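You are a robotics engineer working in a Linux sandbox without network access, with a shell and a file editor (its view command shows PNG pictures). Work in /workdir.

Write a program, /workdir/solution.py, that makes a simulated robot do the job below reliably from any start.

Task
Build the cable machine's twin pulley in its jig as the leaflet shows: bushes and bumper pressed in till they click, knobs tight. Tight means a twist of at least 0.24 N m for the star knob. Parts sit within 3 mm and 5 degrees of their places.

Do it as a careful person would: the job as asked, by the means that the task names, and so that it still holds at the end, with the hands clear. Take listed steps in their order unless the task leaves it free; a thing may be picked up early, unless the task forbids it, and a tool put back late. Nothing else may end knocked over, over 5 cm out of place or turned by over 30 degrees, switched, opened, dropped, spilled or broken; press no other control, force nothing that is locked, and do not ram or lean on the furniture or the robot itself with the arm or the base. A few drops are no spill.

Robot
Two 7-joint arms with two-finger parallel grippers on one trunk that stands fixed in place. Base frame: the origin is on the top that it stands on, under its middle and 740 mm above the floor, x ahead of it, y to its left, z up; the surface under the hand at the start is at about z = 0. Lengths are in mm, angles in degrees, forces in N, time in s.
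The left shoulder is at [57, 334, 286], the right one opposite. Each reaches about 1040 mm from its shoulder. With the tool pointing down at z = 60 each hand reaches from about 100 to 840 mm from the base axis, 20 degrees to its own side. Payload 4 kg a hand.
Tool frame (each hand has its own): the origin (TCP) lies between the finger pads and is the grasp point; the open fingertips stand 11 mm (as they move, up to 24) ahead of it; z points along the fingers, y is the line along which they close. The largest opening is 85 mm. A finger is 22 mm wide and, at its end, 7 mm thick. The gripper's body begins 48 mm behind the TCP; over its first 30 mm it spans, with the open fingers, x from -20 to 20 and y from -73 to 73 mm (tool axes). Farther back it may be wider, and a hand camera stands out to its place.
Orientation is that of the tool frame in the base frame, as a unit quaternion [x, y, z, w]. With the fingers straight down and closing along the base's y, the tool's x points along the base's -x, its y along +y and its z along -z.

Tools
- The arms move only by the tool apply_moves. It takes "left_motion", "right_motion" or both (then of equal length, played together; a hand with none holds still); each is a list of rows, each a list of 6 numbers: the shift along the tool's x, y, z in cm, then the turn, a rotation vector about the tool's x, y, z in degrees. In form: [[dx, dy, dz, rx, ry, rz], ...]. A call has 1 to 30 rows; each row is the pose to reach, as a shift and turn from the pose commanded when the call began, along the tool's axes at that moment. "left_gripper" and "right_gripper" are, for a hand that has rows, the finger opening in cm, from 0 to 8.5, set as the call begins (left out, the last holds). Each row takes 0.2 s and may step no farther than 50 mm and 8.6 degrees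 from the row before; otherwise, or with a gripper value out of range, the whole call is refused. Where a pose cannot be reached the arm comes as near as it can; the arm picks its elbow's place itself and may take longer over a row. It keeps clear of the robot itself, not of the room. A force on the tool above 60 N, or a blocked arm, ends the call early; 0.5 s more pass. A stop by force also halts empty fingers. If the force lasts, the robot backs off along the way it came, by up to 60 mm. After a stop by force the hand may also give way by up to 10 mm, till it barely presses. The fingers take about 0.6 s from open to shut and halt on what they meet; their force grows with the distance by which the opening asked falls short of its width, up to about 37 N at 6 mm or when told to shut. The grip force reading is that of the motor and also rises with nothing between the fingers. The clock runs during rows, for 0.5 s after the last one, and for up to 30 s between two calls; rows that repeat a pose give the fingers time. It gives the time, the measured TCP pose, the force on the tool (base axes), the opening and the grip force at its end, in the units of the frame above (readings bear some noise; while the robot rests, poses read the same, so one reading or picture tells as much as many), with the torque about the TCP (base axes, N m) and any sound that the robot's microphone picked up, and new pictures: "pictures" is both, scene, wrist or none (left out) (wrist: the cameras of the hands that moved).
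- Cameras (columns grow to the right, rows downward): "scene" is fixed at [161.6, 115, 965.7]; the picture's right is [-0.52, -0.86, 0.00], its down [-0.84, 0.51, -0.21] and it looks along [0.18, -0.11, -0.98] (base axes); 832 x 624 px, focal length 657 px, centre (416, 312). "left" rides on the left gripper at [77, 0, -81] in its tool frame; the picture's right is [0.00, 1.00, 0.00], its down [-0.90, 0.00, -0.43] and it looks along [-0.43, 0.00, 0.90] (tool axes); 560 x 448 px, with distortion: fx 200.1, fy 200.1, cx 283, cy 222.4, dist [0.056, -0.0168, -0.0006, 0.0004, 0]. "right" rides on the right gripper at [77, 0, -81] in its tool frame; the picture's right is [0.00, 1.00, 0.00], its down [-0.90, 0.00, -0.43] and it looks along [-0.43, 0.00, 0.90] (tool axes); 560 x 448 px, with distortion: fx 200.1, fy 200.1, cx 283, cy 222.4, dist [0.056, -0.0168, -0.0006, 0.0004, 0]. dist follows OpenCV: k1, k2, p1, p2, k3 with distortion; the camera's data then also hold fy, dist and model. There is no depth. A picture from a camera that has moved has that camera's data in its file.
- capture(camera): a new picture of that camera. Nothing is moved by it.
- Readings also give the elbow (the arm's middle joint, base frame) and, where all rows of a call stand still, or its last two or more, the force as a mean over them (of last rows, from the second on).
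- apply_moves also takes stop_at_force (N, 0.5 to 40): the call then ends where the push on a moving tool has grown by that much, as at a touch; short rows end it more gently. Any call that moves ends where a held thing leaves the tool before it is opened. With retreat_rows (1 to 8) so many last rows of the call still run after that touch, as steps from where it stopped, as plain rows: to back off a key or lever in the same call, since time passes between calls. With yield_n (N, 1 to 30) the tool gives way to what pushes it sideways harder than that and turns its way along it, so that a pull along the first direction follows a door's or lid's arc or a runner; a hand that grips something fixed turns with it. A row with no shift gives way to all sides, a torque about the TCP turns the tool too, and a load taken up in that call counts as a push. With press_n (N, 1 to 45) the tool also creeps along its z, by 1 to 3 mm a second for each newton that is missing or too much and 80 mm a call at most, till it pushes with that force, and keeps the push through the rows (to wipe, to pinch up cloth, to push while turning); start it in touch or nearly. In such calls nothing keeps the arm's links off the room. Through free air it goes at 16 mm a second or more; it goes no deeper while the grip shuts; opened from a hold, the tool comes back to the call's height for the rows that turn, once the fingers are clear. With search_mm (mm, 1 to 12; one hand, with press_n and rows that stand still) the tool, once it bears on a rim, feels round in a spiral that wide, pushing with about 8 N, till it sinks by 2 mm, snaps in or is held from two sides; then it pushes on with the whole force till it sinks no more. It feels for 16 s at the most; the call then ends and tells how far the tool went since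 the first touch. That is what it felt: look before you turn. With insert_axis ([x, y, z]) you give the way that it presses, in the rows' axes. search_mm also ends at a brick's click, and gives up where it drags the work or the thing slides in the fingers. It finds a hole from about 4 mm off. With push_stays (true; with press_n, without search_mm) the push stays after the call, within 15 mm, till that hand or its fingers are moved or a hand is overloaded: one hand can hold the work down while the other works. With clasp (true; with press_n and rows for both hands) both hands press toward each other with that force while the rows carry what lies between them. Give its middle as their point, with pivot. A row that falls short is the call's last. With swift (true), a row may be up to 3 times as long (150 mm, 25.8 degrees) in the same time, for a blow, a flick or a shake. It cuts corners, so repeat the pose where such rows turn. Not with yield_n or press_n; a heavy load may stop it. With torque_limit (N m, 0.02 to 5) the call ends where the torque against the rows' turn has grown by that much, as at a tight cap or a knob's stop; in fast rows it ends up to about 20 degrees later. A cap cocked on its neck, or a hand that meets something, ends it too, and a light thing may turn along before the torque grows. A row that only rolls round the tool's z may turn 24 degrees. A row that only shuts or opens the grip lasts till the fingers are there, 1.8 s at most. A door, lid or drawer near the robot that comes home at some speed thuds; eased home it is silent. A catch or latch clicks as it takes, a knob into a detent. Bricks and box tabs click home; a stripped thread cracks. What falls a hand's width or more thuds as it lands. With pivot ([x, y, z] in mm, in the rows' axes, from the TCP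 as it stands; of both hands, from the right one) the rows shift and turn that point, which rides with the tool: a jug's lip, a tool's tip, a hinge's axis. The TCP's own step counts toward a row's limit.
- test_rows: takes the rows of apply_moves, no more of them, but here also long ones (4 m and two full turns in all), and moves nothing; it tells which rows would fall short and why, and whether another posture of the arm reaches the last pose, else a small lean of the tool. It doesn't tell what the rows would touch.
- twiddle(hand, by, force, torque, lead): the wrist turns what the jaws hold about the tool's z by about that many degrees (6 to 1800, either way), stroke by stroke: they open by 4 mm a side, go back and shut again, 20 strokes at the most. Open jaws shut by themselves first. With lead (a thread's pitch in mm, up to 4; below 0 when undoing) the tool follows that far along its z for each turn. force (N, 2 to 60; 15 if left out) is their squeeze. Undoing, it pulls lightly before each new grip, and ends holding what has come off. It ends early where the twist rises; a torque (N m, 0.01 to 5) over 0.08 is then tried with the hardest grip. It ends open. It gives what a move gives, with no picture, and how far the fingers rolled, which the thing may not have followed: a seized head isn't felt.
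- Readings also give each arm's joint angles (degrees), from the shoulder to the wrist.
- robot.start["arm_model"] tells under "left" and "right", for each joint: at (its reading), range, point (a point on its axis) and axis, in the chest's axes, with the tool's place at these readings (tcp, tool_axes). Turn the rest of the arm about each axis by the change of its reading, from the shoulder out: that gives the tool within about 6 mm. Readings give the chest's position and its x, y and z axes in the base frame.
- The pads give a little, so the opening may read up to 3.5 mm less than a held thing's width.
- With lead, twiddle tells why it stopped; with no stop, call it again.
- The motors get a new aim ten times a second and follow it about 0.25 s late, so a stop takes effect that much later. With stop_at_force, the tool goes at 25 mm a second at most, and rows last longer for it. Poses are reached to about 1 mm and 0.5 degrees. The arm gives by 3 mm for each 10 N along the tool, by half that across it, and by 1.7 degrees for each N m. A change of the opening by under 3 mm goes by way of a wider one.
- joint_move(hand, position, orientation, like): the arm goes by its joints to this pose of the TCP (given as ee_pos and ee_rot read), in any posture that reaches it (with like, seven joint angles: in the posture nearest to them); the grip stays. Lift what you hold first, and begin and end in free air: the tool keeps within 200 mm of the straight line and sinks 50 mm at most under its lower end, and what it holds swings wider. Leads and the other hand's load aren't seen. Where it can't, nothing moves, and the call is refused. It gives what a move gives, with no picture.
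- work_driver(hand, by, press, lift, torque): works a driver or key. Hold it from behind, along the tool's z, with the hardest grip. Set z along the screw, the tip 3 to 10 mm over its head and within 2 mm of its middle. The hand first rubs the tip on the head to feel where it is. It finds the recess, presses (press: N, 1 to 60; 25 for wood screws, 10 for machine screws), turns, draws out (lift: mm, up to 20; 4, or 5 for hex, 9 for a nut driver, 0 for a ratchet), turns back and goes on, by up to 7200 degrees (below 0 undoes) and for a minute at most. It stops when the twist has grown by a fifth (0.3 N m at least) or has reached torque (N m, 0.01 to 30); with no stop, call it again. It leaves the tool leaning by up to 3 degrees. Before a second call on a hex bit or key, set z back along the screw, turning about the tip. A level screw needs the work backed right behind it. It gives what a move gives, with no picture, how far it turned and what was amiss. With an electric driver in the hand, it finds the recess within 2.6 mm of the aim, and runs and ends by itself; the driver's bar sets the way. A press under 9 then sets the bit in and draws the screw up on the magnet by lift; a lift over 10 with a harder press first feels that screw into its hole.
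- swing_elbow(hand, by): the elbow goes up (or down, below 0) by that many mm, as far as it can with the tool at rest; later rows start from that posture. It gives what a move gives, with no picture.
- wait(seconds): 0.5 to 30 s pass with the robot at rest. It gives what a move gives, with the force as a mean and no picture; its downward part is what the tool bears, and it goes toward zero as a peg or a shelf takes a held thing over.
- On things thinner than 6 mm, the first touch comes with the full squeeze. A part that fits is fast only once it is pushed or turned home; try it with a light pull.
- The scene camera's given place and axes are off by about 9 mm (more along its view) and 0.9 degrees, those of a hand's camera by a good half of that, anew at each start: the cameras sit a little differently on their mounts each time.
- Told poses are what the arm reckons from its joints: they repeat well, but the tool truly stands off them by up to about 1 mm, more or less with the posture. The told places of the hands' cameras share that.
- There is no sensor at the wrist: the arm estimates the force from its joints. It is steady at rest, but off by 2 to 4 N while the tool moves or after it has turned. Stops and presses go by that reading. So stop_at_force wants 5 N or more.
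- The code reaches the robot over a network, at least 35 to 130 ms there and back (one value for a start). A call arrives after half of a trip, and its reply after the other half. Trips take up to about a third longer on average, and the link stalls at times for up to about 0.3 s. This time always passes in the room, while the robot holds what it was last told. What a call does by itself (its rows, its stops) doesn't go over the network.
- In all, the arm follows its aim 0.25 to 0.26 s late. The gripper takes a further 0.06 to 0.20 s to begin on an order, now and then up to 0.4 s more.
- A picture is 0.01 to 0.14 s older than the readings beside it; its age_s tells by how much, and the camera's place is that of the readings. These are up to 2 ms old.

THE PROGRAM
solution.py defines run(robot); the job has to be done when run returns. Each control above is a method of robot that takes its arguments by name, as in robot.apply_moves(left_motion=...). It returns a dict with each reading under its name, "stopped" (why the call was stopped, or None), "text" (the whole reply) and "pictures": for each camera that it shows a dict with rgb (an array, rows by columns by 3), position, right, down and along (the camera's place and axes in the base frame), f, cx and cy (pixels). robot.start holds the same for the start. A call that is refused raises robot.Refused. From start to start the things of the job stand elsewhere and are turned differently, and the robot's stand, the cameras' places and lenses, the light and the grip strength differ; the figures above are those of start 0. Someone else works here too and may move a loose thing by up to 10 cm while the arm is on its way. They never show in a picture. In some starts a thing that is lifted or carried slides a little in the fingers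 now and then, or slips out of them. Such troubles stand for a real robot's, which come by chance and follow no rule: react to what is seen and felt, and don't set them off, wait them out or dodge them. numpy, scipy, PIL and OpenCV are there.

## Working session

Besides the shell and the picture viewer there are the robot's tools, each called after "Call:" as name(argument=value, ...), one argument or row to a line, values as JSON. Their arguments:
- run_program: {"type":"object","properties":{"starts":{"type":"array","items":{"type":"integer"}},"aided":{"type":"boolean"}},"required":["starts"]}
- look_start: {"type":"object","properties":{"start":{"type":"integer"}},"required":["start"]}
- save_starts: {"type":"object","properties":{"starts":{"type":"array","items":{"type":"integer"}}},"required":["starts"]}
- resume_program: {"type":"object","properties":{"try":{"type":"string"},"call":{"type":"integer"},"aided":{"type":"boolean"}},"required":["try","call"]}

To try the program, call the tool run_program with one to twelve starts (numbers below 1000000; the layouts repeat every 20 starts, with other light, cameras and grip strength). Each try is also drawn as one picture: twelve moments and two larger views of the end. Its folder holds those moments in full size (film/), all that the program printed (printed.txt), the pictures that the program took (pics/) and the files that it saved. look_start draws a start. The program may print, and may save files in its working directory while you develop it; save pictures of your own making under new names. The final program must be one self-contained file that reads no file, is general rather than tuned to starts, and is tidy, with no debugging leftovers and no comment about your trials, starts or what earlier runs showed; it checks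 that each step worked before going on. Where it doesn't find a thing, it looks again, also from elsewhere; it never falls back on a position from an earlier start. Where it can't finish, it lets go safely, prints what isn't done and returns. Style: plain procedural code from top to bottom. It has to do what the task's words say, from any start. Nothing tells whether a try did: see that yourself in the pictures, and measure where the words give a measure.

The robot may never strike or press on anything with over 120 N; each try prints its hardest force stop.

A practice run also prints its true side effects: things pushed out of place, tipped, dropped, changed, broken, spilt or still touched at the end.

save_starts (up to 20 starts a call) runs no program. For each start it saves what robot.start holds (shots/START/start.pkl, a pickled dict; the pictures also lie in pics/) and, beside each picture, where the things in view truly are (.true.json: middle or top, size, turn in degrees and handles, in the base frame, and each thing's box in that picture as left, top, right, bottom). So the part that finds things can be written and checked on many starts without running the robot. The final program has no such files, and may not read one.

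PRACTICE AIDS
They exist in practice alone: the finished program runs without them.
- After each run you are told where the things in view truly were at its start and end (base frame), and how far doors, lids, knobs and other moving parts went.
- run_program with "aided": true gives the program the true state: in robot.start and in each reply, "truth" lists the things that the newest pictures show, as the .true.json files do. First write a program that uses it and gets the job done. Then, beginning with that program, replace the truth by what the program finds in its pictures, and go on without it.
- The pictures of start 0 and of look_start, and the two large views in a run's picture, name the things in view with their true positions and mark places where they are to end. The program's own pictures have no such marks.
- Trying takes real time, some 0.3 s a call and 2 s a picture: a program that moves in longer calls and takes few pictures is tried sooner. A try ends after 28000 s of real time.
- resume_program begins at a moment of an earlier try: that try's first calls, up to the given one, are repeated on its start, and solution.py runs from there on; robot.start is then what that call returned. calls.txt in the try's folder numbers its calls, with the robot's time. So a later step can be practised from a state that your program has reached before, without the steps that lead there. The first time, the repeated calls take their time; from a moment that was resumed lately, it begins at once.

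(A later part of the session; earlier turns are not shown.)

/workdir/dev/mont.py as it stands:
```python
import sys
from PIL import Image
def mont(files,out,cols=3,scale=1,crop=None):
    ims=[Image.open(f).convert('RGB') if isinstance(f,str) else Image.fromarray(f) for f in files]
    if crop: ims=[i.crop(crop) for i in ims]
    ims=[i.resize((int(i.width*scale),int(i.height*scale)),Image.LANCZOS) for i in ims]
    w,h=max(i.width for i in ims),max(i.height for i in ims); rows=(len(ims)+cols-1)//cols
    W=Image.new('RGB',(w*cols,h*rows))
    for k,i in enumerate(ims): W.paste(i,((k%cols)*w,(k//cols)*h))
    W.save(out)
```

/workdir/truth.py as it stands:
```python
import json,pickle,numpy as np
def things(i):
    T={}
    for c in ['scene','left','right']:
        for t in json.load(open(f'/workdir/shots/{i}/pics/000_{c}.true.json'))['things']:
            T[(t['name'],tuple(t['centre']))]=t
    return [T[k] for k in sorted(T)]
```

```bash
cd /workdir; grep -v "joints allow a turn about the tool's z of: \[[-0-9., ]*\]\"\]" runs/003_start0/printed.txt | head -36 | cut -c1-260; python3 -c "
import sys,glob; sys.path.insert(0,'dev')
from mont import *
f=sorted(glob.glob('runs/003_start0/pics/*right.png'))[1:]
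mont(f[:14],'v/a.png',5,1.5,(170,130,400,360))"
```

```text
right t 3.0 cmd [ 300. -120.   60.] err [-0.4  0.   0.3] [-0.16 -0.   -0.08] F [3.9, -1.1, -6.1] open 0.0 28.6 stop None
right t 3.9 cmd [ 300. -120.   30.] err [ 0.3  0.2 -0.6] [-0.16 -0.   -0.  ] F [2.7, -0.7, -5.9] open 0.0 28.9 stop None
right t 5.5 cmd [ 300. -120.   15.] err [-0.1 -0.7  8.8] [-0.08 -0.08 -0.  ] F [0.6, -0.5, 0.9] open 0.0 28.9 stop stopped in row 5 (right hand): the force on the tool changed by as much as was asked; the commanded pose now lies on the row's line, as far along
   >> ["right joints allow a turn about the tool's z of: [300.0, -200.0]", "stopped in row 5 (right hand): the force on the tool changed by as much as was asked; the commanded pose now lies on the row's line, as far along as the tool got"]
press 7.1 [300.1, -120.4, 23.8] [-0.2, -1.5, 3.6] 0.0
press 8.8 [300.1, -120.4, 23.8] [-1.4, -1.8, 13.8] 0.0
right t 10.0 cmd [ 300. -120.  130.] err [ 0.   0.4 -4.8] [ 0.08 -0.08  0.  ] F [0.0, 0.7, -1.5] open 0.0 28.8 stop None
right t 11.8 cmd [ 300. -120.  130.] err [-0.5  0.1 -5. ] [0. 0. 0.] F [0.3, 1.2, -1.1] open 57.1 0.1 stop None
right t 13.1 cmd [ 300. -120.   26.] err [-1.  -0.3 -5.5] [-0.16  0.32 -0.  ] F [-1.1, 0.2, -0.4] open 57.1 0.1 stop None
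right t 14.3 cmd [ 300. -120.   12.] err [-0.1  1.2  7.5] [-0.08  0.08 -0.  ] F [-2.0, -0.3, 0.0] open 57.1 0.0 stop stopped in row 3 (right hand): the force on the tool changed by as much as was asked; the commanded pose now lies on the row's line, as far alo
press 15.9 [299.7, -118.8, 19.3] [-2.1, 0.5, 4.9] 57.7
right t 17.2 cmd [ 300. -120.  130.] err [ 0.9 -0.9 -1.7] [ 0.   -0.32  0.  ] F [-0.9, 0.2, -1.6] open 57.1 0.1 stop None
right t 20.2 cmd [439. -18. 130.] err [ 0.  -1.  -2.2] [ 0.    0.34 -0.11] F [-3.3, -0.2, 4.3] open 35.1 0.1 stop None
right t 21.8 cmd [439.  -18.   26.7] err [ 0.3 -0.7 -2.2] [ 0.    0.23 -0.23] F [-3.0, 0.2, 4.8] open 35.1 0.2 stop None
right t 23.7 cmd [439.  -18.   26.7] err [ 0.4 -0.7 -1.8] [0.   0.23 0.34] F [-2.4, 0.6, 5.7] open 21.5 37.0 stop None
right t 24.9 cmd [439. -18. 130.] err [-0.3 -1.1 -1.6] [0.11 0.23 0.34] F [-2.6, 0.9, 4.5] open 21.5 36.7 stop None
right t 28.0 cmd [376. -36. 130.] err [-0.2 -1.2 -1.8] [0.08 0.08 0.16] F [0.3, 0.1, -0.6] open 21.5 36.3 stop None
right t 29.2 cmd [376.  -36.   96.7] err [ 0.4 -0.8 -2.3] [0.08 0.08 0.32] F [0.0, -0.1, -1.0] open 21.5 37.5 stop None
right t 30.8 cmd [376.  -36.   81.7] err [ 0.1 -0.6 -2.2] [0.08 0.24 0.32] F [-1.1, 0.4, -0.6] open 21.5 36.8 stop None
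right t 33.7 cmd [376.  -36.   32.7] err [ 0.4 -0.3  2.2] [0.08 0.08 0.32] F [0.0, -0.2, 1.5] open 21.5 37.2 stop stopped in row 10 (right hand): the force on the tool changed by as much as was asked; the commanded pose now lies on the row's line, as far along
   >> ["right joints allow a turn about the tool's z of: [280.0, -190.0]", "stopped in row 10 (right hand): the force on the tool changed by as much as was asked; the commanded pose now lies on the row's line, as far along as the tool got"]
press 35.3 [376.5, -36.4, 34.9] [-0.2, -0.6, 3.7] 21.5
right t 37.0 cmd [376.5 -36.4  34.9] err [ 0.  -0.2 -1.1] [-0.    0.   -0.49] F [0.3, -0.5, 0.8] open 32.5 0.1 stop None
right t 38.4 cmd [376.5 -36.4 130. ] err [-0.4 -0.8 -1.3] [-0.    0.   -0.49] F [1.1, -0.5, 0.7] open 32.5 0.0 stop None
right t 41.4 cmd [284.  61. 130.] err [-0.1  0.6 -1.2] [-0.11  0.   -0.11] F [-3.1, 0.3, 6.5] open 35.1 0.0 stop None
right t 43.1 cmd [284.   61.   26.7] err [-0.4  0.  -1.7] [-0.11  0.   -0.34] F [-3.2, -1.0, 5.9] open 35.1 0.0 stop None
right t 44.9 cmd [284.   61.   26.7] err [-0.3 -0.1 -1.6] [-0.11  0.   -0.34] F [-3.1, -0.9, 5.8] open 21.5 37.2 stop None
right t 46.5 cmd [284.  61. 130.] err [-0.3  0.6 -1.6] [-0.11  0.   -0.34] F [-1.2, 0.0, 5.2] open 21.5 36.8 stop None
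right t 49.8 cmd [378.5  56.  130. ] err [ 0.1 -0.2 -1.5] [-0.16 -0.32 -0.16] F [0.3, -0.1, 0.6] open 21.5 37.2 stop None
right t 51.1 cmd [378.5  56.   96.7] err [ 0.  -0.1 -0.9] [ 0.   -0.16 -0.16] F [-0.1, 0.1, 1.2] open 21.2 36.8 stop None
right t 52.3 cmd [378.5  56.   81.7] err [-0.2 -0.4 13.6] [ 0.   -0.16 -0.32] F [-1.0, 0.4, -0.7] open 21.2 36.9 stop stopped in row 3 (right hand): the force on the tool changed by as much as was asked; the commanded pose now lies on the row's line, as far al
   >> ["right joints allow a turn about the tool's z of: [260.0, -180.0]", "stopped in row 3 (right hand): the force on the tool changed by as much as was asked; the commanded pose now lies on the row's line, as far along as the tool got"]
press 58.0 [376.3, 55.6, 34.4] [-0.4, -1.0, 0.3] 21.2
   >> ["right joints allow a turn about the tool's z of: [260.0, -190.0]", 'the right tool went since the first touch: [-1.1, 0.4, -60.1]', 'stopped in row 5 (right hand): it sank and bears again, or is held from two sides; the commanded pose is now the measur
right t 58.8 cmd [376.3  55.6  32.7] err [0.2 0.1 1.6] [-0.08 -0.08 -0.08] F [-1.0, -1.1, 4.1] open 21.2 36.7 stop None
press 60.5 [376.5, 55.8, 34.3] [-1.5, -1.5, 6.3] 21.2
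```

View /workdir/v/a.png

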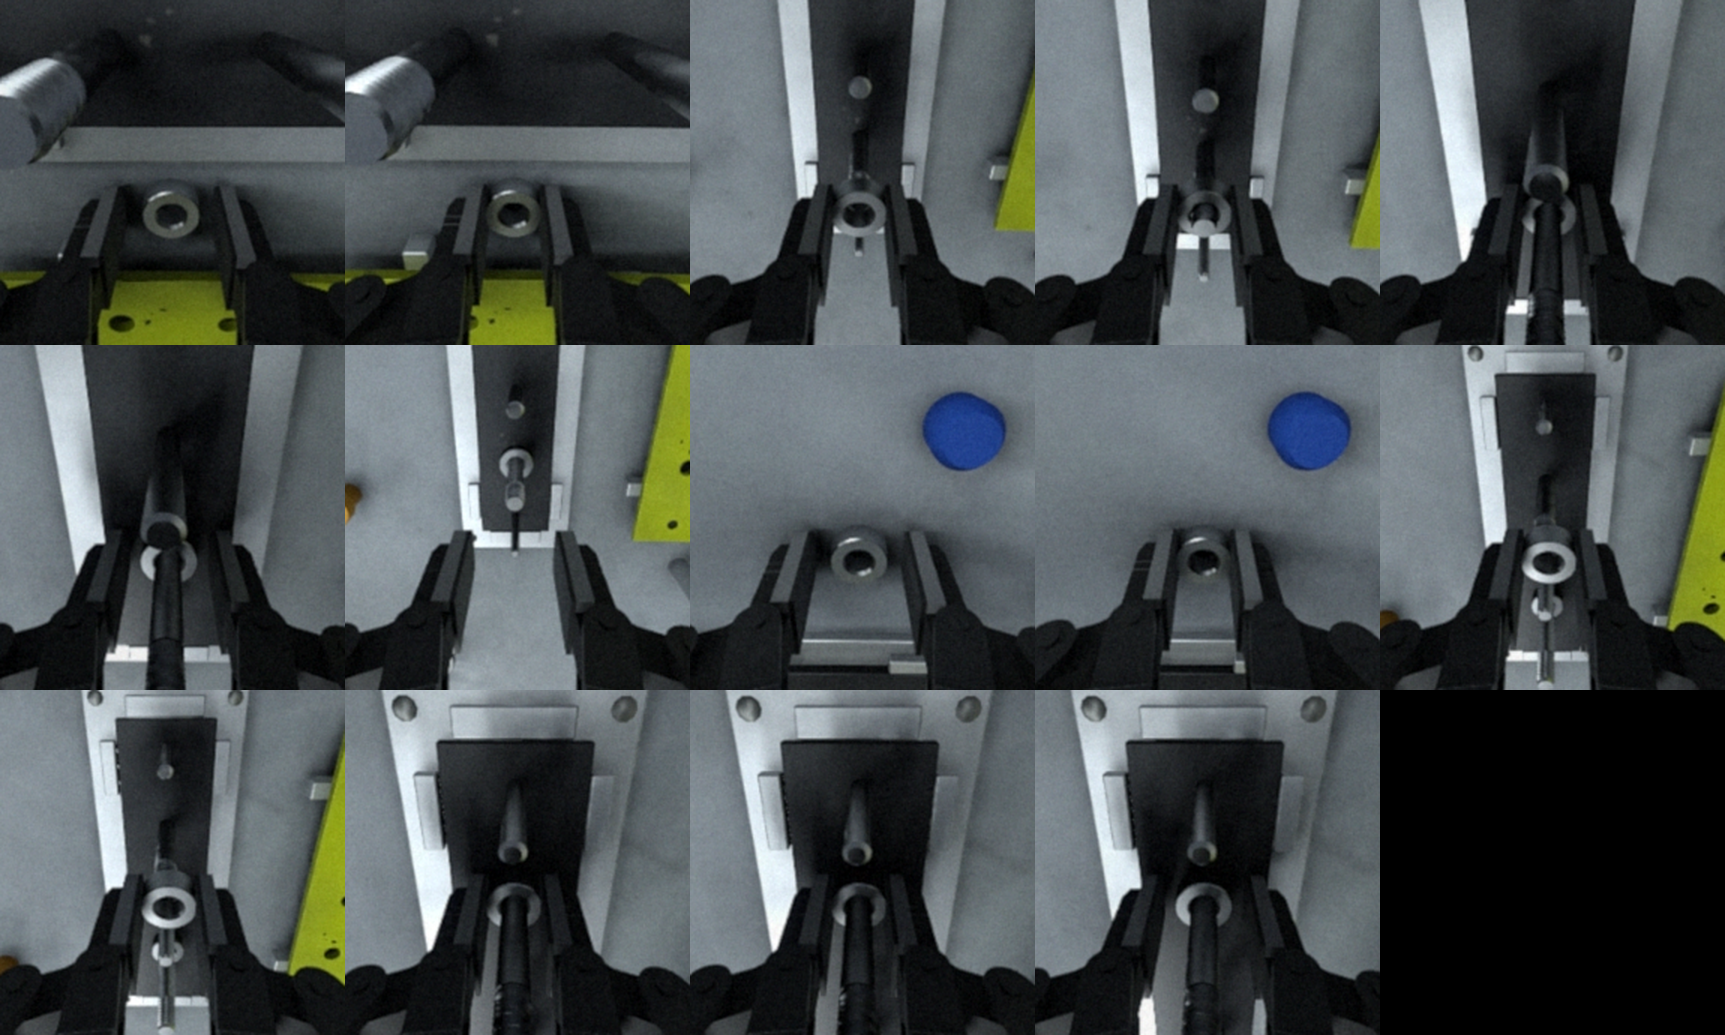

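```bash
cd /workdir; cat > dev/base0.py <<'E'
import numpy as np, cv2, pickle, time
from scipy.spatial.transform import Rotation as Rot
np.set_printoptions(suppress=True,linewidth=200)
S={}
def down(yaw,pitch=0):
    return Rot.from_euler('z',yaw,degrees=True).as_matrix()@np.diag([-1.,1,-1])@Rot.from_euler('y',pitch,degrees=True).as_matrix()
def meas(h):
    r=S['r']; return np.array(r[h+'_ee_pos'],float),Rot.from_quat(r[h+'_ee_rot']).as_matrix()
def init(robot):
    S['robot']=robot; S['r']=robot.start; S['log']=[]
def note(tag,h,r):
    S['r']=r; S['log'].append((tag,h,r))
    ex=[l[:150] for l in r['text'].split('\n') if not l.startswith(('left_','right_','chest','time_s','truth','left joints','right joints'))]
    if ex or tag!='go': print(tag,h[0],r['time_s'],r[h+'_ee_pos'],'F',r[h+'_ft_force'],'T',r[h+'_ft_torque'],'o',r[h+'_opening'],r[h+'_finger_force'],ex)
    return r
def go(h,p=None,R=None,grip=None,step=40,hold=0,z=None,tag='go',**kw):
    p0,R0=meas(h); p=p0.copy() if p is None else np.array(p,float); R=R0 if R is None else R
    if z is not None: p[2]=z
    d=R0.T@(p-p0); w=Rot.from_matrix(R0.T@R).as_rotvec(degrees=True)
    n=max(1,int(np.ceil(max(np.linalg.norm(d)/step,np.linalg.norm(w)/8))))
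    rows=[list(np.r_[d/10,w]*(i+1)/n) for i in range(n)]
    rows+=[rows[-1]]*hold
    a={h+'_motion':[[float(x) for x in r] for r in rows]}
    if grip is not None: a[h+'_gripper']=grip/10
    return note(tag,h,S['robot'].apply_moves(**a,**kw))
def tip(w): return 11+np.sqrt(57.1**2-(w/2-5.1)**2)-43.1
def press(h,n,rows=5,**kw):
    return note('press%g'%n,h,S['robot'].apply_moves(**{h+'_motion':[[0]*6]*rows},press_n=n,**kw))
def truth(*names):
    r=S['robot'].capture(camera='scene')
    print('  truth',[(t['name'],t['centre'],t['tilt'],t['yaw']) for t in r['truth'] if t['name'] in names])
def dump():
    pickle.dump(S['log'],open('log.pkl','wb'))
def pick(h,p,w,zt,yaw):
    go(h,[p[0],p[1],135],down(yaw),grip=w+14)
    go(h,[p[0],p[1],zt+tip(w)],down(yaw))
    go(h,grip=0,hold=3,pictures='wrist',tag='shut')
    go(h,z=135)
def put(h,x,y,ztop,zseat,force=6,yaw=-90):
    go(h,[x,y,135],down(yaw)); go(h,[x,y,ztop+4],down(yaw),hold=2); go(h,[x,y,ztop+3],down(yaw),hold=2,pictures='wrist',tag='hover')
    r=go(h,[x,y,zseat-2],down(yaw),stop_at_force=6,step=5,tag='down')
    if meas(h)[0][2]>zseat+3: press(h,force,search_mm=4,pictures='wrist')
    else: press(h,force,pictures='wrist')
def free(h,w):
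    go(h,grip=w+12,hold=3,tag='open'); go(h,z=135,pictures='wrist')
def park(h):
    go(h,[400,330 if h=='left' else -300,220],down(-30))
E
cat > dev/e3.py <<'E'
def run(robot):
    init(robot)
    h='right'
    pick(h,[290,-236],57,4,-30); put(h,376.5,-36.3,71+4+tip(57),20+4+tip(57)); free(h,57); truth('pulley wheel'); park(h)
    h='left'
    pick(h,[275,264],57,4,-30); put(h,376,56,71+4+tip(57),20+4+tip(57)); free(h,57); truth('pulley wheel'); park(h)
    h='right'
    for p,y in (([250,-68],-36.3),([479,-245],55.8)):
        pick(h,p,24,20,-30); put(h,376.5,y,71+20+tip(24),21+20+tip(24),8)
        for n in (10,15,20,25,30,35): press(h,n)
        go(h,z=meas(h)[0][2]+9,tag='relax')
        free(h,24); truth('brass bush','pulley wheel')
    dump()
E
cat dev/base0.py dev/e3.py > solution.py
```

```text
(no output)
```

Call:
resume_program(
  try="003_start0",
  call=34,
  aided=true,
)

```text
start 0: the program ran to its end; ended at 200 s after 64 calls; force stops 0; side effects: none; picture: runs/004_start0/film.png
truly, at the start (base frame, mm): short spacer middle [439.0, -18.0, 5.0], turned 80.0 degrees; pulley wheel middle [275.0, 264.0, 10.0], turned 68.0 degrees; cable guard middle [419.0, 192.0, 20.0], turned 159.0 degrees; short spacer middle [284.0, 61.0, 5.0], turned -29.0 degrees; pulley wheel middle [290.0, -236.0, 10.0], turned 27.0 degrees; cable guard middle [202.0, -302.0, 20.0], turned -155.0 degrees; long spacer middle [513.0, -135.0, 20.0], turned 155.0 degrees; cover plate middle [491.0, 7.0, 15.0], turned -90.0 degrees; brass bush middle [250.0, -68.0, 14.0], turned -29.0 degrees; star knob middle [303.0, 158.0, 9.0], turned 142.0 degrees; brass bush middle [479.0, -245.0, 14.0], turned -62.0 degrees; star knob middle [167.0, 256.0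, 9.0], turned -53.0 degrees; rubber bumper middle [233.0, 94.0, 9.0], turned 171.0 degrees; locker eight key middle [464.0, 390.0, 6.0], turned -92.0 degrees; pulley frame middle [376.0, 10.0, 38.0], turned -90.0 degrees; locker ten key middle [374.0, 390.0, 6.0], turned -85.0 degrees
truly, at the end (base frame, mm): short spacer middle [377.0, -35.0, 15.0], turned -12.0 degrees; pulley wheel middle [376.0, 59.0, 30.0], turned 9.0 degrees; cable guard middle [419.0, 192.0, 20.0], turned 159.0 degrees; short spacer middle [376.0, 57.0, 15.0], turned -125.0 degrees; pulley wheel middle [247.0, -182.0, 10.0], turned 22.0 degrees; cable guard middle [202.0, -302.0, 20.0], turned -155.0 degrees; cover plate middle [491.0, 7.0, 15.0], turned -90.0 degrees; brass bush middle [376.0, -35.0, 34.0], turned -90.0 degrees; star knob middle [303.0, 158.0, 9.0], turned 142.0 degrees; brass bush middle [459.0, -183.0, 14.0], turned -79.0 degrees; star knob middle [167.0, 256.0, 9.0], turned -53.0 degrees; rubber bumper middle [233.0, 94.0, 9.0], turned 171.0 degrees; pulley frame middle [376.0, 10.0, 38.0], turned -90.0 degrees; locker ten key middle [374.0, 390.0, 6.0], turned -85.0 degrees; locker eight key middle [464.0, 390.0, 6.0], turned -92.0 degrees; locker thirteen key middle [284.0, 390.0, 6.0], turned -86.0 degrees
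06, 0.14] o 23.5 37.0 []
press20 r 145.2 [376.6, -36.3, 63.1] F [-3.9, -2.6, 17.8] T [-0.09, -0.05, 0.11] o 23.5 36.7 []
press25 r 146.9 [376.8, -35.0, 54.2] F [-3.3, -3.2, 17.3] T [0.19, -0.15, 0.12] o 23.5 36.6 []
press30 r 148.5 [376.9, -34.5, 40.0] F [-3.4, -1.6, 17.6] T [0.2, 0.0, 0.09] o 23.2 36.3 []
press35 r 150.1 [376.8, -34.2, 33.8] F [-6.1, -4.7, 35.7] T [0.05, 0.31, 0.13] o 23.2 36.7 []
relax r 150.9 [376.8, -34.2, 33.8] F [-2.4, -0.7, 15.8] T [0.15, 0.16, 0.14] o 23.2 36.7 []
open r 153.6 [376.6, -34.5, 34.0] F [-0.4, -1.1, 0.2] T [0.23, -0.04, 0.16] o 36.5 0.0 []
  truth [('pulley wheel', [376.0, 58.0, 30.0], 0, 9.0), ('pulley wheel', [247.0, -182.0, 10.0], 0, 22.0), ('brass bush', [376.0, -36.0, 34.0], 0, -90.0), ('brass bush', [479.0, -245.0, 14.0], 0, -62.0)]
shut r 160.3 [479.4, -245.0, 44.9] F [-1.4, -0.9, 3.6] T [0.17, -0.19, 0.09] o 24.1 37.0 []
go r 163.6 [404.5, -25.9, 133.3] F [-0.1, 0.0, 0.0] T [0.15, -0.1, 0.18] o 0.0 27.8 ['stopped in row 8 (right hand): the held thing left the tool; the commanded pose is now the measured one']
hover r 166.5 [376.3, 55.9, 118.8] F [-0.3, -1.4, 0.1] T [0.28, -0.13, 0.21] o 0.0 27.9 []
down r 168.6 [376.5, 55.1, 95.1] F [-0.8, -0.3, 2.0] T [-0.05, -0.05, -0.07] o 0.0 27.5 ["stopped in row 7 (right hand): the force on the tool changed by as much as was asked; the commanded pose now lies on the row's line, as far along as t"]
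press8 r 185.8 [380.1, 56.3, 94.8] F [-3.8, 3.8, 6.7] T [-0.22, 0.08, -0.08] o 0.0 28.0 ['the right tool went since the first touch: [3.6, 1.2, 0.0]']
press10 r 187.4 [380.1, 56.3, 94.8] F [-4.4, 2.8, 10.5] T [-0.27, 0.12, -0.08] o 0.0 27.9 []
press15 r 189.1 [380.1, 56.4, 94.8] F [-5.2, 1.8, 14.6] T [-0.29, 0.14, -0.09] o 0.0 28.2 []
press20 r 190.7 [380.2, 56.3, 94.8] F [-6.4, 0.3, 20.2] T [-0.36, 0.17, -0.09] o 0.0 28.1 []
press25 r 192.4 [380.2, 56.4, 94.8] F [-7.2, -0.9, 24.1] T [-0.37, 0.19, -0.09] o 0.0 27.9 []
press30 r 194.0 [380.2, 56.4, 94.7] F [-8.1, -2.4, 29.9] T [-0.42, 0.25, -0.08] o 0.0 27.9 []
press35 r 195.7 [380.2, 56.4, 94.7] F [-8.7, -3.5, 33.8] T [-0.44, 0.31, -0.08] o 0.0 28.1 []
relax r 196.5 [380.2, 56.4, 94.8] F [-5.9, 0.8, 18.8] T [-0.35, 0.17, -0.08] o 0.0 28.3 []
open r 198.8 [380.1, 56.2, 94.9] F [-0.1, 2.1, 0.5] T [-0.32, 0.07, -0.11] o 36.0 0.0 []
  truth [('pulley wheel', [376.0, 59.0, 30.0], 0, 9.0), ('pulley wheel', [247.0, -182.0, 10.0], 0, 22.0), ('brass bush', [376.0, -35.0, 34.0], 0, -90.0), ('brass bush', [459.0, -183.0, 14.0], 0, -79.0)]
```

```bash
cd /workdir; d=$(ls -d runs/* | tail -1); echo $d; cat $d/printed.txt | cut -c1-330
```

```text
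runs/004_start0
shut r 69.6 [289.8, -236.0, 24.4] F [-1.0, 0.6, 2.3] T [0.01, -0.18, 0.02] o 0.0 29.1 []
hover r 75.7 [377.0, -36.7, 97.5] F [0.0, 0.3, -0.2] T [0.05, 0.05, 0.16] o 0.0 29.2 []
down r 76.9 [377.1, -37.0, 95.3] F [-0.3, -0.5, 1.5] T [0.14, -0.06, 0.0] o 0.0 28.6 ["stopped in row 3 (right hand): the force on the tool changed by as much as was asked; the commanded pose now lies on the row's line, as far along as t"]
press6 r 93.9 [378.1, -39.0, 95.2] F [2.3, 0.5, 5.3] T [0.14, 0.11, -0.02] o 0.0 29.2 ['the right tool went since the first touch: [0.8, -2.0, 0.0]']
open r 96.3 [378.3, -39.3, 95.4] F [0.4, -0.5, -0.2] T [0.13, 0.07, -0.02] o 69.3 0.0 []
  truth [('pulley wheel', [275.0, 264.0, 10.0], 0, 68.0), ('pulley wheel', [247.0, -182.0, 10.0], 0, 22.0)]
shut l 107.8 [276.8, 262.8, 24.4] F [-0.3, 1.9, 1.6] T [-0.04, -0.15, 0.0] o 57.1 36.3 []
hover l 113.7 [376.4, 56.6, 97.8] F [-3.4, 1.5, 1.7] T [0.04, -0.9, -0.33] o 57.1 36.6 []
down l 117.2 [375.7, 55.6, 44.5] F [0.6, 0.1, 0.5] T [0.03, 0.12, 0.02] o 57.1 36.9 ["stopped in row 12 (left hand): the force on the tool changed by as much as was asked; the commanded pose now lies on the row's line, as far along as t"]
press6 l 118.8 [375.8, 55.5, 44.5] F [-0.1, 0.7, 4.7] T [0.14, 0.14, 0.06] o 57.1 36.6 []
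open l 121.0 [375.7, 55.5, 44.5] F [0.5, 0.1, -0.2] T [-0.05, 0.0, 0.1] o 69.3 0.1 []
  truth [('pulley wheel', [376.0, 58.0, 30.0], 0, 9.0), ('pulley wheel', [247.0, -182.0, 10.0], 0, 22.0)]
shut r 129.9 [249.9, -68.1, 44.9] F [-1.7, -0.7, 3.3] T [0.1, -0.3, -0.11] o 23.5 37.3 []
hover r 135.8 [376.9, -36.8, 117.9] F [0.7, 0.5, -0.1] T [-0.08, 0.09, -0.21] o 23.5 36.8 []
down r 138.7 [376.6, -36.6, 64.9] F [-0.8, -0.6, 3.1] T [-0.02, -0.15, 0.14] o 23.5 36.6 []
press8 r 140.3 [376.7, -36.5, 64.9] F [-1.5, -1.2, 5.8] T [0.0, -0.12, 0.13] o 23.5 36.4 []
press10 r 142.0 [376.7, -36.4, 64.9] F [-2.4, -2.2, 10.1] T [-0.03, -0.1, 0.14] o 23.5 36.8 []
press15 r 143.6 [376.8, -36.4, 64.8] F [-3.0, -3.0, 14.3] T [-0.04, -0.06, 0.14] o 23.5 37.0 []
press20 r 145.2 [376.6, -36.3, 63.1] F [-3.9, -2.6, 17.8] T [-0.09, -0.05, 0.11] o 23.5 36.7 []
press25 r 146.9 [376.8, -35.0, 54.2] F [-3.3, -3.2, 17.3] T [0.19, -0.15, 0.12] o 23.5 36.6 []
press30 r 148.5 [376.9, -34.5, 40.0] F [-3.4, -1.6, 17.6] T [0.2, 0.0, 0.09] o 23.2 36.3 []
press35 r 150.1 [376.8, -34.2, 33.8] F [-6.1, -4.7, 35.7] T [0.05, 0.31, 0.13] o 23.2 36.7 []
relax r 150.9 [376.8, -34.2, 33.8] F [-2.4, -0.7, 15.8] T [0.15, 0.16, 0.14] o 23.2 36.7 []
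open r 153.6 [376.6, -34.5, 34.0] F [-0.4, -1.1, 0.2] T [0.23, -0.04, 0.16] o 36.5 0.0 []
  truth [('pulley wheel', [376.0, 58.0, 30.0], 0, 9.0), ('pulley wheel', [247.0, -182.0, 10.0], 0, 22.0), ('brass bush', [376.0, -36.0, 34.0], 0, -90.0), ('brass bush', [479.0, -245.0, 14.0], 0, -62.0)]
shut r 160.3 [479.4, -245.0, 44.9] F [-1.4, -0.9, 3.6] T [0.17, -0.19, 0.09] o 24.1 37.0 []
go r 163.6 [404.5, -25.9, 133.3] F [-0.1, 0.0, 0.0] T [0.15, -0.1, 0.18] o 0.0 27.8 ['stopped in row 8 (right hand): the held thing left the tool; the commanded pose is now the measured one']
hover r 166.5 [376.3, 55.9, 118.8] F [-0.3, -1.4, 0.1] T [0.28, -0.13, 0.21] o 0.0 27.9 []
down r 168.6 [376.5, 55.1, 95.1] F [-0.8, -0.3, 2.0] T [-0.05, -0.05, -0.07] o 0.0 27.5 ["stopped in row 7 (right hand): the force on the tool changed by as much as was asked; the commanded pose now lies on the row's line, as far along as t"]
press8 r 185.8 [380.1, 56.3, 94.8] F [-3.8, 3.8, 6.7] T [-0.22, 0.08, -0.08] o 0.0 28.0 ['the right tool went since the first touch: [3.6, 1.2, 0.0]']
press10 r 187.4 [380.1, 56.3, 94.8] F [-4.4, 2.8, 10.5] T [-0.27, 0.12, -0.08] o 0.0 27.9 []
press15 r 189.1 [380.1, 56.4, 94.8] F [-5.2, 1.8, 14.6] T [-0.29, 0.14, -0.09] o 0.0 28.2 []
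press20 r 190.7 [380.2, 56.3, 94.8] F [-6.4, 0.3, 20.2] T [-0.36, 0.17, -0.09] o 0.0 28.1 []
press25 r 192.4 [380.2, 56.4, 94.8] F [-7.2, -0.9, 24.1] T [-0.37, 0.19, -0.09] o 0.0 27.9 []
press30 r 194.0 [380.2, 56.4, 94.7] F [-8.1, -2.4, 29.9] T [-0.42, 0.25, -0.08] o 0.0 27.9 []
press35 r 195.7 [380.2, 56.4, 94.7] F [-8.7, -3.5, 33.8] T [-0.44, 0.31, -0.08] o 0.0 28.1 []
relax r 196.5 [380.2, 56.4, 94.8] F [-5.9, 0.8, 18.8] T [-0.35, 0.17, -0.08] o 0.0 28.3 []
open r 198.8 [380.1, 56.2, 94.9] F [-0.1, 2.1, 0.5] T [-0.32, 0.07, -0.11] o 36.0 0.0 []
  truth [('pulley wheel', [376.0, 59.0, 30.0], 0, 9.0), ('pulley wheel', [247.0, -182.0, 10.0], 0, 22.0), ('brass bush', [376.0, -35.0, 34.0], 0, -90.0), ('brass bush', [459.0, -183.0, 14.0], 0, -79.0)]
```

```bash
cd /workdir; sed -n '54,62p' runs/004_start0/calls.txt; cat >> dev/base0.py <<'E'
def where(h,name,p):
    r=S['robot'].capture(camera=h)
    T=[t for t in r['truth'] if t['name']==name]
    t=min(T,key=lambda t:np.hypot(t['centre'][0]-p[0],t['centre'][1]-p[1])); print('  at',t['centre'],t['tilt'])
    return t['centre'][:2]
def pick(h,name,p,w,zt,yaw,zc=140):
    for k in range(3):
        go(h,[p[0],p[1],130],down(yaw),grip=min(85,w+14))
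        p=where(h,name,p)
        go(h,[p[0],p[1],zt+tip(w)+45],down(yaw))
        go(h,[p[0],p[1],zt+tip(w)],down(yaw))
        r=go(h,grip=0,hold=3,pictures='wrist',tag='shut')
        go(h,z=zc)
        if S['r'][h+'_opening']>5: return
def put(h,x,y,ztop,zseat,force=6,yaw=-90):
    go(h,[x,y,max(140,ztop+10)],down(yaw))
    if S['r'][h+'_opening']<5: print('LOST'); return False
    go(h,[x,y,ztop+4],down(yaw),hold=2); go(h,[x,y,ztop+3],down(yaw),hold=2,pictures='wrist',tag='hover')
    r=go(h,[x,y,zseat-2],down(yaw),stop_at_force=6,step=5,tag='down')
    if meas(h)[0][2]>zseat+3: press(h,force,search_mm=4,pictures='wrist')
    else: press(h,force,pictures='wrist')
    return True
def job(h,name,p,w,zt,yaw,x,y,ztop,zseat,force=6):
    for k in range(3):
        pick(h,name,p,w,zt,yaw)
        if put(h,x,y,ztop+zt+tip(w),zseat+zt+tip(w),force): return
E
cat > dev/e3.py <<'E'
def run(robot):
    init(robot)
    go('left',z=135); park('left')
    h='right'
    job(h,'pulley wheel',[247,-182],57,4,-30,376.5,-36.3,71,20); free(h,57); truth('pulley wheel')
    for p,y in (([250,-68],-36.3),([479,-245],55.8)):
        job(h,'brass bush',p,24,20,-30,376.5,y,71,21,8)
        press(h,12)
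        go(h,grip=36,hold=3,tag='open'); go(h,z=55+tip(14)+3); go(h,[376.5,y,55+tip(14)+3],grip=13,hold=3)
        go(h,z=45+tip(14),stop_at_force=6,step=3,tag='touch',pictures='wrist')
        for n in (8,14,20,26,32,38): press(h,n)
        go(h,z=meas(h)[0][2]+16,tag='relax',pictures='wrist')
        free(h,24); truth('brass bush','pulley wheel')
    job(h,'long spacer',[513,-135],15,26,-30,376.5,9.7,64,10); free(h,15)
    job(h,'cable guard',[202,-302],15,26,-120,376.5,-81.3,56,10); free(h,15); park(h)
    h='left'
    job(h,'cable guard',[419,192],15,26,-30,376,101,56,10); free(h,15)
    truth('cable guard','long spacer')
    dump()
E
cat dev/base0.py dev/e3.py > solution.py; grep -n " 121.0 s" runs/004_start0/calls.txt
```

```text
54 113.7 s apply_moves
55 117.2 s apply_moves
56 118.8 s apply_moves
57 121.0 s apply_moves
58 122.3 s apply_moves
59 122.4 s capture
60 124.7 s apply_moves
61 127.0 s apply_moves
62 128.3 s apply_moves
57:57 121.0 s apply_moves
```

Call:
resume_program(
  try="004_start0",
  call=57,
  aided=true,
)

```text
start 0: the program ran to its end; ended at 345 s after 155 calls; force stops 0; side effects: none; picture: runs/005_start0/film.png
truly, at the start (base frame, mm): short spacer middle [439.0, -18.0, 5.0], turned 80.0 degrees; pulley wheel middle [275.0, 264.0, 10.0], turned 68.0 degrees; cable guard middle [419.0, 192.0, 20.0], turned 159.0 degrees; short spacer middle [284.0, 61.0, 5.0], turned -29.0 degrees; pulley wheel middle [290.0, -236.0, 10.0], turned 27.0 degrees; cable guard middle [202.0, -302.0, 20.0], turned -155.0 degrees; long spacer middle [513.0, -135.0, 20.0], turned 155.0 degrees; cover plate middle [491.0, 7.0, 15.0], turned -90.0 degrees; brass bush middle [250.0, -68.0, 14.0], turned -29.0 degrees;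 star knob middle [303.0, 158.0, 9.0], turned 142.0 degrees; brass bush middle [479.0, -245.0, 14.0], turned -62.0 degrees; star knob middle [167.0, 256.0, 9.0], turned -53.0 degrees; rubber bumper middle [233.0, 94.0, 9.0], turned 171.0 degrees; locker eight key middle [464.0, 390.0, 6.0], turned -92.0 degrees; pulley frame middle [376.0, 10.0, 38.0], turned -90.0 degrees; locker ten key middle [374.0, 390.0, 6.0], turned -85.0 degrees
truly, at the end (base frame, mm): pulley wheel middle [377.0, 55.0, 30.0], turned 9.0 degrees; cable guard middle [377.0, 100.0, 30.0], turned 98.0 degrees; pulley wheel middle [377.0, -36.0, 30.0], turned -39.0 degrees; cable guard middle [202.0, -302.0, 20.0], turned -155.0 degrees; long spacer middle [377.0, 10.0, 30.0], turned 93.0 degrees; cover plate middle [491.0, 7.0, 15.0], turned -90.0 degrees; brass bush middle [377.0, -36.0, 35.0], turned -90.0 degrees; star knob middle [303.0, 158.0, 9.0], turned 142.0 degrees; brass bush middle [377.0, 55.0, 35.0], turned -126.0 degrees; star knob middle [167.0, 256.0, 9.0], turned -53.0 degrees; rubber bumper middle [233.0, 94.0, 9.0], turned 171.0 degrees; pulley frame middle [376.0, 10.0, 38.0], turned -90.0 degrees; tap lever middle [323.0, -360.0, 9.0], turned -90.0 degrees; worn valve middle [406.0, -420.0, 24.0], turned -90.0 degrees; valve spring middle [326.0, -420.0, 11.0], turned -90.0 degrees; tap bonnet middle [246.0, -360.0, 21.0], turned -90.0 degrees
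.0, -302.0, 20.0] 0
go r 302.6 [220.7, -282.8, 137.7] F [1.2, 0.0, -2.1] T [0.03, 0.11, 0.01] o 28.7 0.1 ['right hand out of reach, approached as far as the arm can: row 1 (row 1: joint 4 at its end (1 is at the shoulder); short by 24.0 mm and 1.0 degrees)']
go r 303.4 [220.8, -282.8, 135.8] F [1.2, -0.3, -1.6] T [0.1, 0.17, 0.01] o 28.7 0.2 ['right hand out of reach, approached as far as the arm can: row 1 (row 1: joint 4 at its end (1 is at the shoulder); short by 29.0 mm and 1.0 degrees)']
shut r 305.3 [220.8, -282.8, 135.8] F [1.3, -0.3, -1.5] T [0.09, 0.17, 0.03] o 0.0 29.5 []
go r 307.4 [218.6, -286.5, 139.4] F [2.6, 0.1, -1.4] T [0.08, 0.4, -0.01] o 28.7 0.0 ['right hand out of reach, approached as far as the arm can: row 1 (row 1: joint 4 at its end (1 is at the shoulder); short by 25.0 mm and 2.0 degrees)']
  at [202.0, -302.0, 20.0] 0
go r 308.4 [218.6, -286.4, 138.7] F [2.5, 0.2, -1.5] T [0.1, 0.36, 0.04] o 28.7 0.1 ['right hand out of reach, approached as far as the arm can: row 1 (row 1: joint 4 at its end (1 is at the shoulder); short by 24.0 mm and 1.0 degrees)']
go r 309.2 [219.4, -286.8, 137.7] F [1.9, 0.5, -1.7] T [0.02, 0.26, 0.07] o 28.7 0.1 ['right hand out of reach, approached as far as the arm can: row 1 (row 1: joint 4 at its end (1 is at the shoulder); short by 29.0 mm and 1.0 degrees)']
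shut r 310.9 [219.3, -286.8, 137.5] F [1.3, 0.6, -2.4] T [0.01, 0.2, 0.06] o 0.0 29.9 []
LOST
open r 315.8 [376.1, -80.6, 140.2] F [0.8, -0.6, -1.1] T [0.05, 0.15, 0.05] o 26.7 0.1 []
  at [419.0, 192.0, 20.0] 0
shut l 324.8 [418.8, 192.4, 51.2] F [2.3, -0.1, -1.3] T [-0.09, 0.62, 0.21] o 15.7 36.6 []
hover l 330.7 [376.2, 100.4, 109.3] F [0.2, 0.4, 1.6] T [-0.01, 0.05, 0.09] o 15.7 36.5 []
down l 332.0 [375.4, 101.0, 104.4] F [-0.1, -0.6, -0.8] T [0.07, -0.01, 0.08] o 15.7 36.7 ["stopped in row 3 (left hand): the force on the tool changed by as much as was asked; the commanded pose now lies on the row's line, as far along as th"]
press6 l 342.1 [375.7, 99.2, 61.0] F [-1.6, 0.1, -1.5] T [0.07, -0.07, -0.13] o 15.7 35.9 ['the left tool went since the first touch: [0.0, -1.2, 0.0]', 'stopped in row 5 (left hand): it sank and bears again, or is held from two sides; the commanded pose is now the measured one']
open l 343.7 [375.7, 99.2, 61.0] F [-1.0, -0.7, -2.2] T [0.08, -0.07, -0.15] o 27.5 0.1 []
  truth [('cable guard', [377.0, 100.0, 30.0], 0, 98.0), ('cable guard', [202.0, -302.0, 20.0], 0, -155.0), ('long spacer', [377.0, 10.0, 30.0], 0, 93.0)]
```

```bash
cd /workdir; d=$(ls -d runs/* | tail -1); echo $d; cat $d/printed.txt | sed 's/ T \[[^]]*\]//; s/the force on the tool changed.*/force/' | head -48| cut -c1-230
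```

```text
runs/005_start0
  at [247.0, -182.0, 10.0] 0
shut r 130.8 [248.2, -181.7, 24.2] F [-1.5, -1.1, 3.4] o 56.3 36.9 []
hover r 137.4 [376.0, -36.1, 97.5] F [1.0, 0.4, -0.6] o 56.3 36.3 []
down r 140.5 [376.9, -36.3, 44.1] F [-0.7, -0.6, 1.9] o 56.3 37.0 []
press6 r 142.1 [376.9, -36.2, 44.1] F [-1.6, -1.6, 5.0] o 56.3 37.3 []
open r 144.4 [376.9, -36.2, 44.1] F [-0.8, -0.9, -0.5] o 69.6 0.1 []
  truth [('pulley wheel', [376.0, 58.0, 30.0], 0, 9.0), ('pulley wheel', [377.0, -35.0, 30.0], 0, -38.0)]
  at [250.0, -68.0, 14.0] 0
shut r 152.2 [250.8, -66.9, 45.1] F [-2.2, 0.5, 4.1] o 23.5 36.9 []
hover r 158.3 [377.5, -36.4, 118.9] F [0.0, -0.5, -0.8] o 23.5 36.4 []
down r 161.5 [376.4, -36.1, 69.5] F [-0.7, 0.3, 1.7] o 23.5 37.0 ['heard: snap', "stopped in row 12 (right hand): force
press8 r 169.6 [375.2, -34.2, 69.3] F [-1.3, -0.5, 1.6] o 23.5 36.6 ['the right tool went since the first touch: [-1.1, 1.7, -0.1]', 'stopped in row 5 (right hand): it sank and bears again, or is held from two sides; the commanded
press12 r 171.2 [375.4, -34.1, 69.2] F [-2.6, -2.1, 10.0] o 23.5 36.6 []
open r 173.3 [375.3, -34.2, 69.2] F [-1.1, 0.1, 1.4] o 36.0 0.0 []
touch r 177.4 [376.7, -35.8, 73.4] F [-0.4, -2.0, 1.5] o 13.3 0.2 ["stopped in row 5 (right hand): force
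press8 r 179.0 [376.8, -35.6, 73.3] F [-1.4, -3.2, 7.5] o 13.3 0.6 []
press14 r 180.6 [376.9, -35.7, 73.2] F [-1.8, -3.2, 13.4] o 13.3 0.8 []
press20 r 182.3 [377.1, -35.6, 73.2] F [-2.9, -4.6, 19.9] o 13.3 1.0 []
press26 r 183.9 [377.2, -35.6, 73.1] F [-4.3, -5.9, 26.3] o 13.3 0.9 []
press32 r 185.5 [377.4, -35.7, 73.1] F [-5.2, -6.8, 31.1] o 13.6 2.0 []
press38 r 187.2 [377.4, -35.6, 73.0] F [-5.0, -8.6, 37.9] o 13.6 2.4 []
relax r 188.0 [377.2, -35.9, 73.4] F [-0.2, -0.7, 3.6] o 12.8 0.1 []
open r 189.6 [376.8, -36.6, 72.4] F [-0.3, -0.1, 0.5] o 36.0 0.1 []
  truth [('pulley wheel', [375.0, 59.0, 30.0], 0, 9.0), ('pulley wheel', [376.0, -35.0, 30.0], 0, -39.0), ('brass bush', [376.0, -35.0, 35.0], 0, -90.0), ('brass bush', [479.0, -245.0, 14.0], 0, -62.0)]
  at [479.0, -245.0, 14.0] 0
shut r 197.3 [479.2, -245.5, 44.8] F [-2.3, -0.1, 4.0] o 23.5 37.1 []
hover r 204.0 [377.0, 56.4, 119.0] F [-0.2, -0.6, -1.6] o 23.5 36.4 []
down r 207.4 [376.1, 56.2, 66.0] F [-0.5, 0.8, 0.2] o 23.5 37.1 ['heard: snap', "stopped in row 12 (right hand): force
press8 r 209.0 [376.2, 56.5, 65.9] F [-0.9, -0.4, 7.9] o 23.5 36.2 []
press12 r 210.6 [376.2, 56.5, 65.8] F [-2.7, -1.2, 11.8] o 23.5 37.1 []
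open r 213.4 [375.4, 56.6, 65.7] F [-0.1, 0.2, 0.7] o 36.0 0.1 []
touch r 217.4 [376.7, 55.7, 73.3] F [0.8, 0.8, 1.8] o 12.8 0.1 ["stopped in row 5 (right hand): force
press8 r 219.0 [376.8, 55.9, 73.2] F [-0.1, -0.7, 7.1] o 13.3 0.3 []
press14 r 220.7 [376.8, 56.0, 73.2] F [-1.3, -2.2, 13.0] o 13.3 0.7 []
press20 r 222.3 [376.9, 56.1, 73.2] F [-2.9, -4.1, 20.6] o 13.3 1.0 []
press26 r 223.9 [376.9, 56.1, 73.1] F [-4.1, -5.8, 26.3] o 13.6 1.8 []
press32 r 225.6 [377.0, 56.2, 73.1] F [-5.3, -7.5, 32.0] o 13.6 2.4 []
press38 r 227.2 [377.2, 56.2, 73.0] F [-6.6, -9.3, 37.9] o 13.9 3.1 []
relax r 228.0 [376.9, 56.1, 73.2] F [-1.0, -1.2, 8.5] o 13.3 0.6 []
open r 230.1 [376.7, 56.0, 73.2] F [-0.5, 0.5, 0.7] o 36.0 0.0 []
  truth [('pulley wheel', [376.0, 57.0, 30.0], 0, 9.0), ('pulley wheel', [376.0, -35.0, 30.0], 0, -39.0), ('brass bush', [376.0, -35.0, 35.0], 0, -90.0), ('brass bush', [376.0, 57.0, 35.0], 0, -126.0)]
  at [513.0, -135.0, 20.0] 0
shut r 237.2 [513.6, -135.1, 50.6] F [-2.7, -0.5, 5.0] o 15.7 36.9 []
hover r 243.1 [376.5, 9.1, 118.1] F [-0.4, 0.5, 1.4] o 15.7 36.4 []
down r 246.2 [376.5, 10.2, 60.5] F [-0.3, -0.8, 3.0] o 15.7 37.0 []
press6 r 247.8 [376.6, 10.3, 60.4] F [-0.9, -1.5, 6.2] o 15.7 37.0 []
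open r 249.9 [376.5, 10.4, 60.4] F [0.1, 0.2, -1.0] o 27.5 0.1 []
go r 253.5 [226.1, -259.1, 131.0] F [0.3, -0.4, -3.6] o 28.7 0.0 ['right hand out of reach, approached as far as the arm can: row 8 (row 8: joint 4 at its end (1 is at the shoulder); short by 9.0 mm and 1.0 degrees)']
```

```bash
cd /workdir; python3 -c "
from truth import *
K=['short spacer','pulley wheel','brass bush','cable guard','long spacer','star knob','rubber bumper']
out=[];rel=[]
for i in range(20):
    T=things(i);cov=[t for t in T if t['name']=='cover plate'][0]['centre']
    for t in T:
        if t['name'] in K:
            x,y,_=t['centre']; dl=np.hypot(x-57,y-334); dr=np.hypot(x-57,y+334)
            rel.append((x-cov[0]+110,y-cov[1],t['name'][:7],i))
            if min(dl,dr)<255 or np.hypot(x,y)<170: out.append((round(min(dl,dr)),round(max(dl,dr)),i,t['name'].split()[1][:5],int(x),int(y)))
out.sort(); print(len(out),len(rel)); print(out)
R=np.array([r[:2] for r in rel]); print(R.min(0),R.max(0))
print(sorted((int(a),int(b),c,d) for a,b,c,d in rel if abs(b)<165 and a>-85))
"; tail -2 runs/005_start0/calls.txt
cat > dev/e3.py <<'E'
def test(h,p,yaw,z0=140):
    p0,R0=meas(h); rows=[]
    y0=np.degrees(np.arctan2(-R0[1,0],-R0[0,0]))
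    for q,y in(([p[0],p[1],z0],(yaw+y0)/2),([p[0],p[1],z0],yaw),([p[0],p[1],28],yaw)):
        rows.append([float(v) for v in np.r_[R0.T@(np.array(q)-p0)/10,0,0,y0-y]])
    r=S['robot'].test_rows(**{h+'_motion':rows}); print(h,p,yaw,r['text'][:330]); return r
def run(robot):
    init(robot)
    go('right',[300,-600,300],down(-60)); print(S['r']['right_joint angles'],S['r']['right_elbow'])
    h='left'
    go(h,[376,10,150],down(-90))
    for p in ([103,-172],[144,-280],[208,-324],[99,-23],[61,-100],[11,-110]):
        for yaw in (-90,-180,-270): r=test(h,p,yaw)
    print(r.keys())
    job(h,'cable guard',[202,-302],15,26,-180,376,-81.3,56,10); free(h,15)
    job(h,'cover plate',[491,7],52,5,-90,376,9.7,71-12,49-12); print('cover'); free(h,52); truth('cover plate')
    for p,y in (([303,158],55.5),):
        pick(h,'star knob',p,31,6,-60)
        go(h,[376,y,140],down(-90)); z=71+6+tip(31)
        go(h,[376,y,z+4],down(-90),hold=2); go(h,[376,y,z+3],down(-90),hold=2,pictures='wrist',tag='hover')
        go(h,[376,y,z-15],down(-90),stop_at_force=5,step=2,tag='down'); press(h,5,pictures='wrist')
        for k in range(4):
            r=note('twiddle',h,robot.twiddle(hand=h,by=720,force=15,torque=0.35,lead=1.5)); print(r['text'].split('\n')[-3:], r[h+'_joint angles'],r[h+'_ee_rot'])
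            robot.capture(camera=h); truth('star knob')
            if r['stopped']: break
        go(h,z=140)
    dump()
E
cat dev/base0.py dev/e3.py > solution.py
```

```text
82 238
[(99, 571, 12, 'guard', 75, -237), (102, 620, 2, 'bush', 144, -280), (110, 593, 15, 'guard', 132, -254), (115, 657, 18, 'bush', 170, -313), (118, 551, 5, 'guard', 68, 217), (122, 595, 3, 'wheel', 149, 254), (122, 756, 7, 'wheel', 146, -417), (125, 575, 8, 'guard', 135, 236), (135, 600, 0, 'knob', 167, 256), (136, 580, 11, 'wheel', 153, 238), (141, 616, 2, 'wheel', 182, 269), (142, 712, 17, 'wheel', 196, 364), (144, 710, 9, 'guard', 198, -362), (148, 652, 0, 'guard', 202, -302), (149, 648, 4, 'guard', 202, 298), (150, 520, 4, 'wheel', 79, 186), (151, 675, 5, 'bush', 208, -324), (155, 540, 1, 'guard', 134, 200), (157, 682, 10, 'wheel', 214, -330), (161, 591, 16, 'bush', 189, 242), (161, 613, 15, 'wheel', 201, -262), (167, 502, 17, 'knob', 77, 168), (168, 508, 3, 'space', 103, -172), (171, 593, 15, 'wheel', 200, 241), (178, 490, 14, 'bumpe', 69, -156), (179, 579, 19, 'bush', 201, -227), (181, 582, 1, 'bush', 204, 229), (186, 609, 9, 'bush', 224, -252), (187, 549, 8, 'bush', 187, 199), (188, 490, 9, 'knob', 109, -153), (191, 522, 14, 'guard', 165, 177), (191, 740, 6, 'wheel', 242, -382), (192, 643, 18, 'wheel', 242, 282), (193, 701, 9, 'bumpe', 250, -340), (195, 595, 2, 'wheel', 226, -237), (195, 684, 7, 'bush', 252, -322), (198, 626, 10, 'bush', 242, 264), (201, 504, 12, 'bush', 157, -160), (201, 574, 1, 'bush', 220, -216), (203, 659, 16, 'guard', 256, -294), (211, 515, 18, 'wheel', 183, -165), (213, 458, 16, 'wheel', 84, -123), (213, 509, 2, 'guard', 180, -160), (213, 514, 1, 'knob', 185, 164), (213, 583, 12, 'guard', 237, 221), (214, 631, 14, 'wheel', 259, 264), (215, 483, 15, 'knob', 150,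 140), (215, 547, 19, 'space', 216, 189), (216, 489, 2, 'knob', 159, 144), (217, 468, 6, 'space', 128, 129), (217, 488, 8, 'bush', 161, -143), (219, 560, 12, 'space', 229, -199), (224, 711, 13, 'knob', 281, 341), (229, 636, 0, 'wheel', 275, 264), (230, 619, 11, 'knob', 270, 247), (230, 639, 19, 'guard', 277, -266), (236, 452, 17, 'space', 135, 111), (237, 572, 3, 'bush', 254, 203), (239, 645, 5, 'wheel', 287, -269), (243, 539, 12, 'bumpe', 239, 173), (243, 583, 13, 'wheel', 266, -210), (249, 480, 1, 'bumpe', 194, -126), (249, 581, 18, 'space', 271, 206), (249, 688, 7, 'bumpe', 305, -308), (251, 424, 18, 'knob', 11, -87), (253, 616, 0, 'wheel', 290, -236), (254, 570, 11, 'bush', 270, -195), (259, 409, 9, 'bush', 61, 75), (261, 407, 15, 'space', 62, 73), (263, 410, 12, 'bush', 95, 74), (266, 421, 2, 'knob', 136, -80), (280, 403, 18, 'space', 128, -63), (300, 375, 9, 'space', 103, -38), (314, 359, 1, 'guard', 99, -23), (322, 361, 15, 'bush', 128, 20), (326, 345, 7, 'guard', 89, -10), (331, 362, 19, 'space', 148, -16), (332, 361, 18, 'knob', 149, 15), (333, 367, 5, 'space', 161, -18), (338, 344, 12, 'wheel', 127, -3), (339, 358, 11, 'wheel', 157, -10), (339, 365, 1, 'wheel', 168, 14)]
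[-307. -362.] [176. 322.]
[(-84, 13, 'rubber ', 11), (-82, 133, 'rubber ', 4), (-80, 1, 'star kn', 3), (-78, 1, 'short s', 1), (-78, 151, 'star kn', 0), (-77, 24, 'star kn', 8), (-76, -125, 'long sp', 13), (-75, 36, 'star kn', 17), (-72, 137, 'short s', 13), (-66, 161, 'star kn', 10), (-63, -144, 'brass b', 17), (-52, -162, 'brass b', 9), (-51, 22, 'cable g', 6), (-18, 154, 'cable g', 10), (-13, -162, 'short s', 1), (42, 133, 'cable g', 17), (50, -41, 'long sp', 7), (53, 72, 'long sp', 12), (56, 63, 'short s', 2), (57, 14, 'short s', 7), (58, -25, 'short s', 0), (59, 140, 'long sp', 9), (60, -26, 'cable g', 2), (65, 152, 'brass b', 18), (67, 146, 'cable g', 5), (88, 139, 'star kn', 4), (100, -164, 'rubber ', 8), (116, 139, 'short s', 8), (122, -147, 'rubber ', 2), (122, 104, 'short s', 9), (125, -160, 'cable g', 4), (132, -142, 'long sp', 0), (140, 145, 'short s', 19), (167, -75, 'cable g', 16), (168, 19, 'short s', 11)]
211 344.7 s apply_moves
212 344.9 s capture
```

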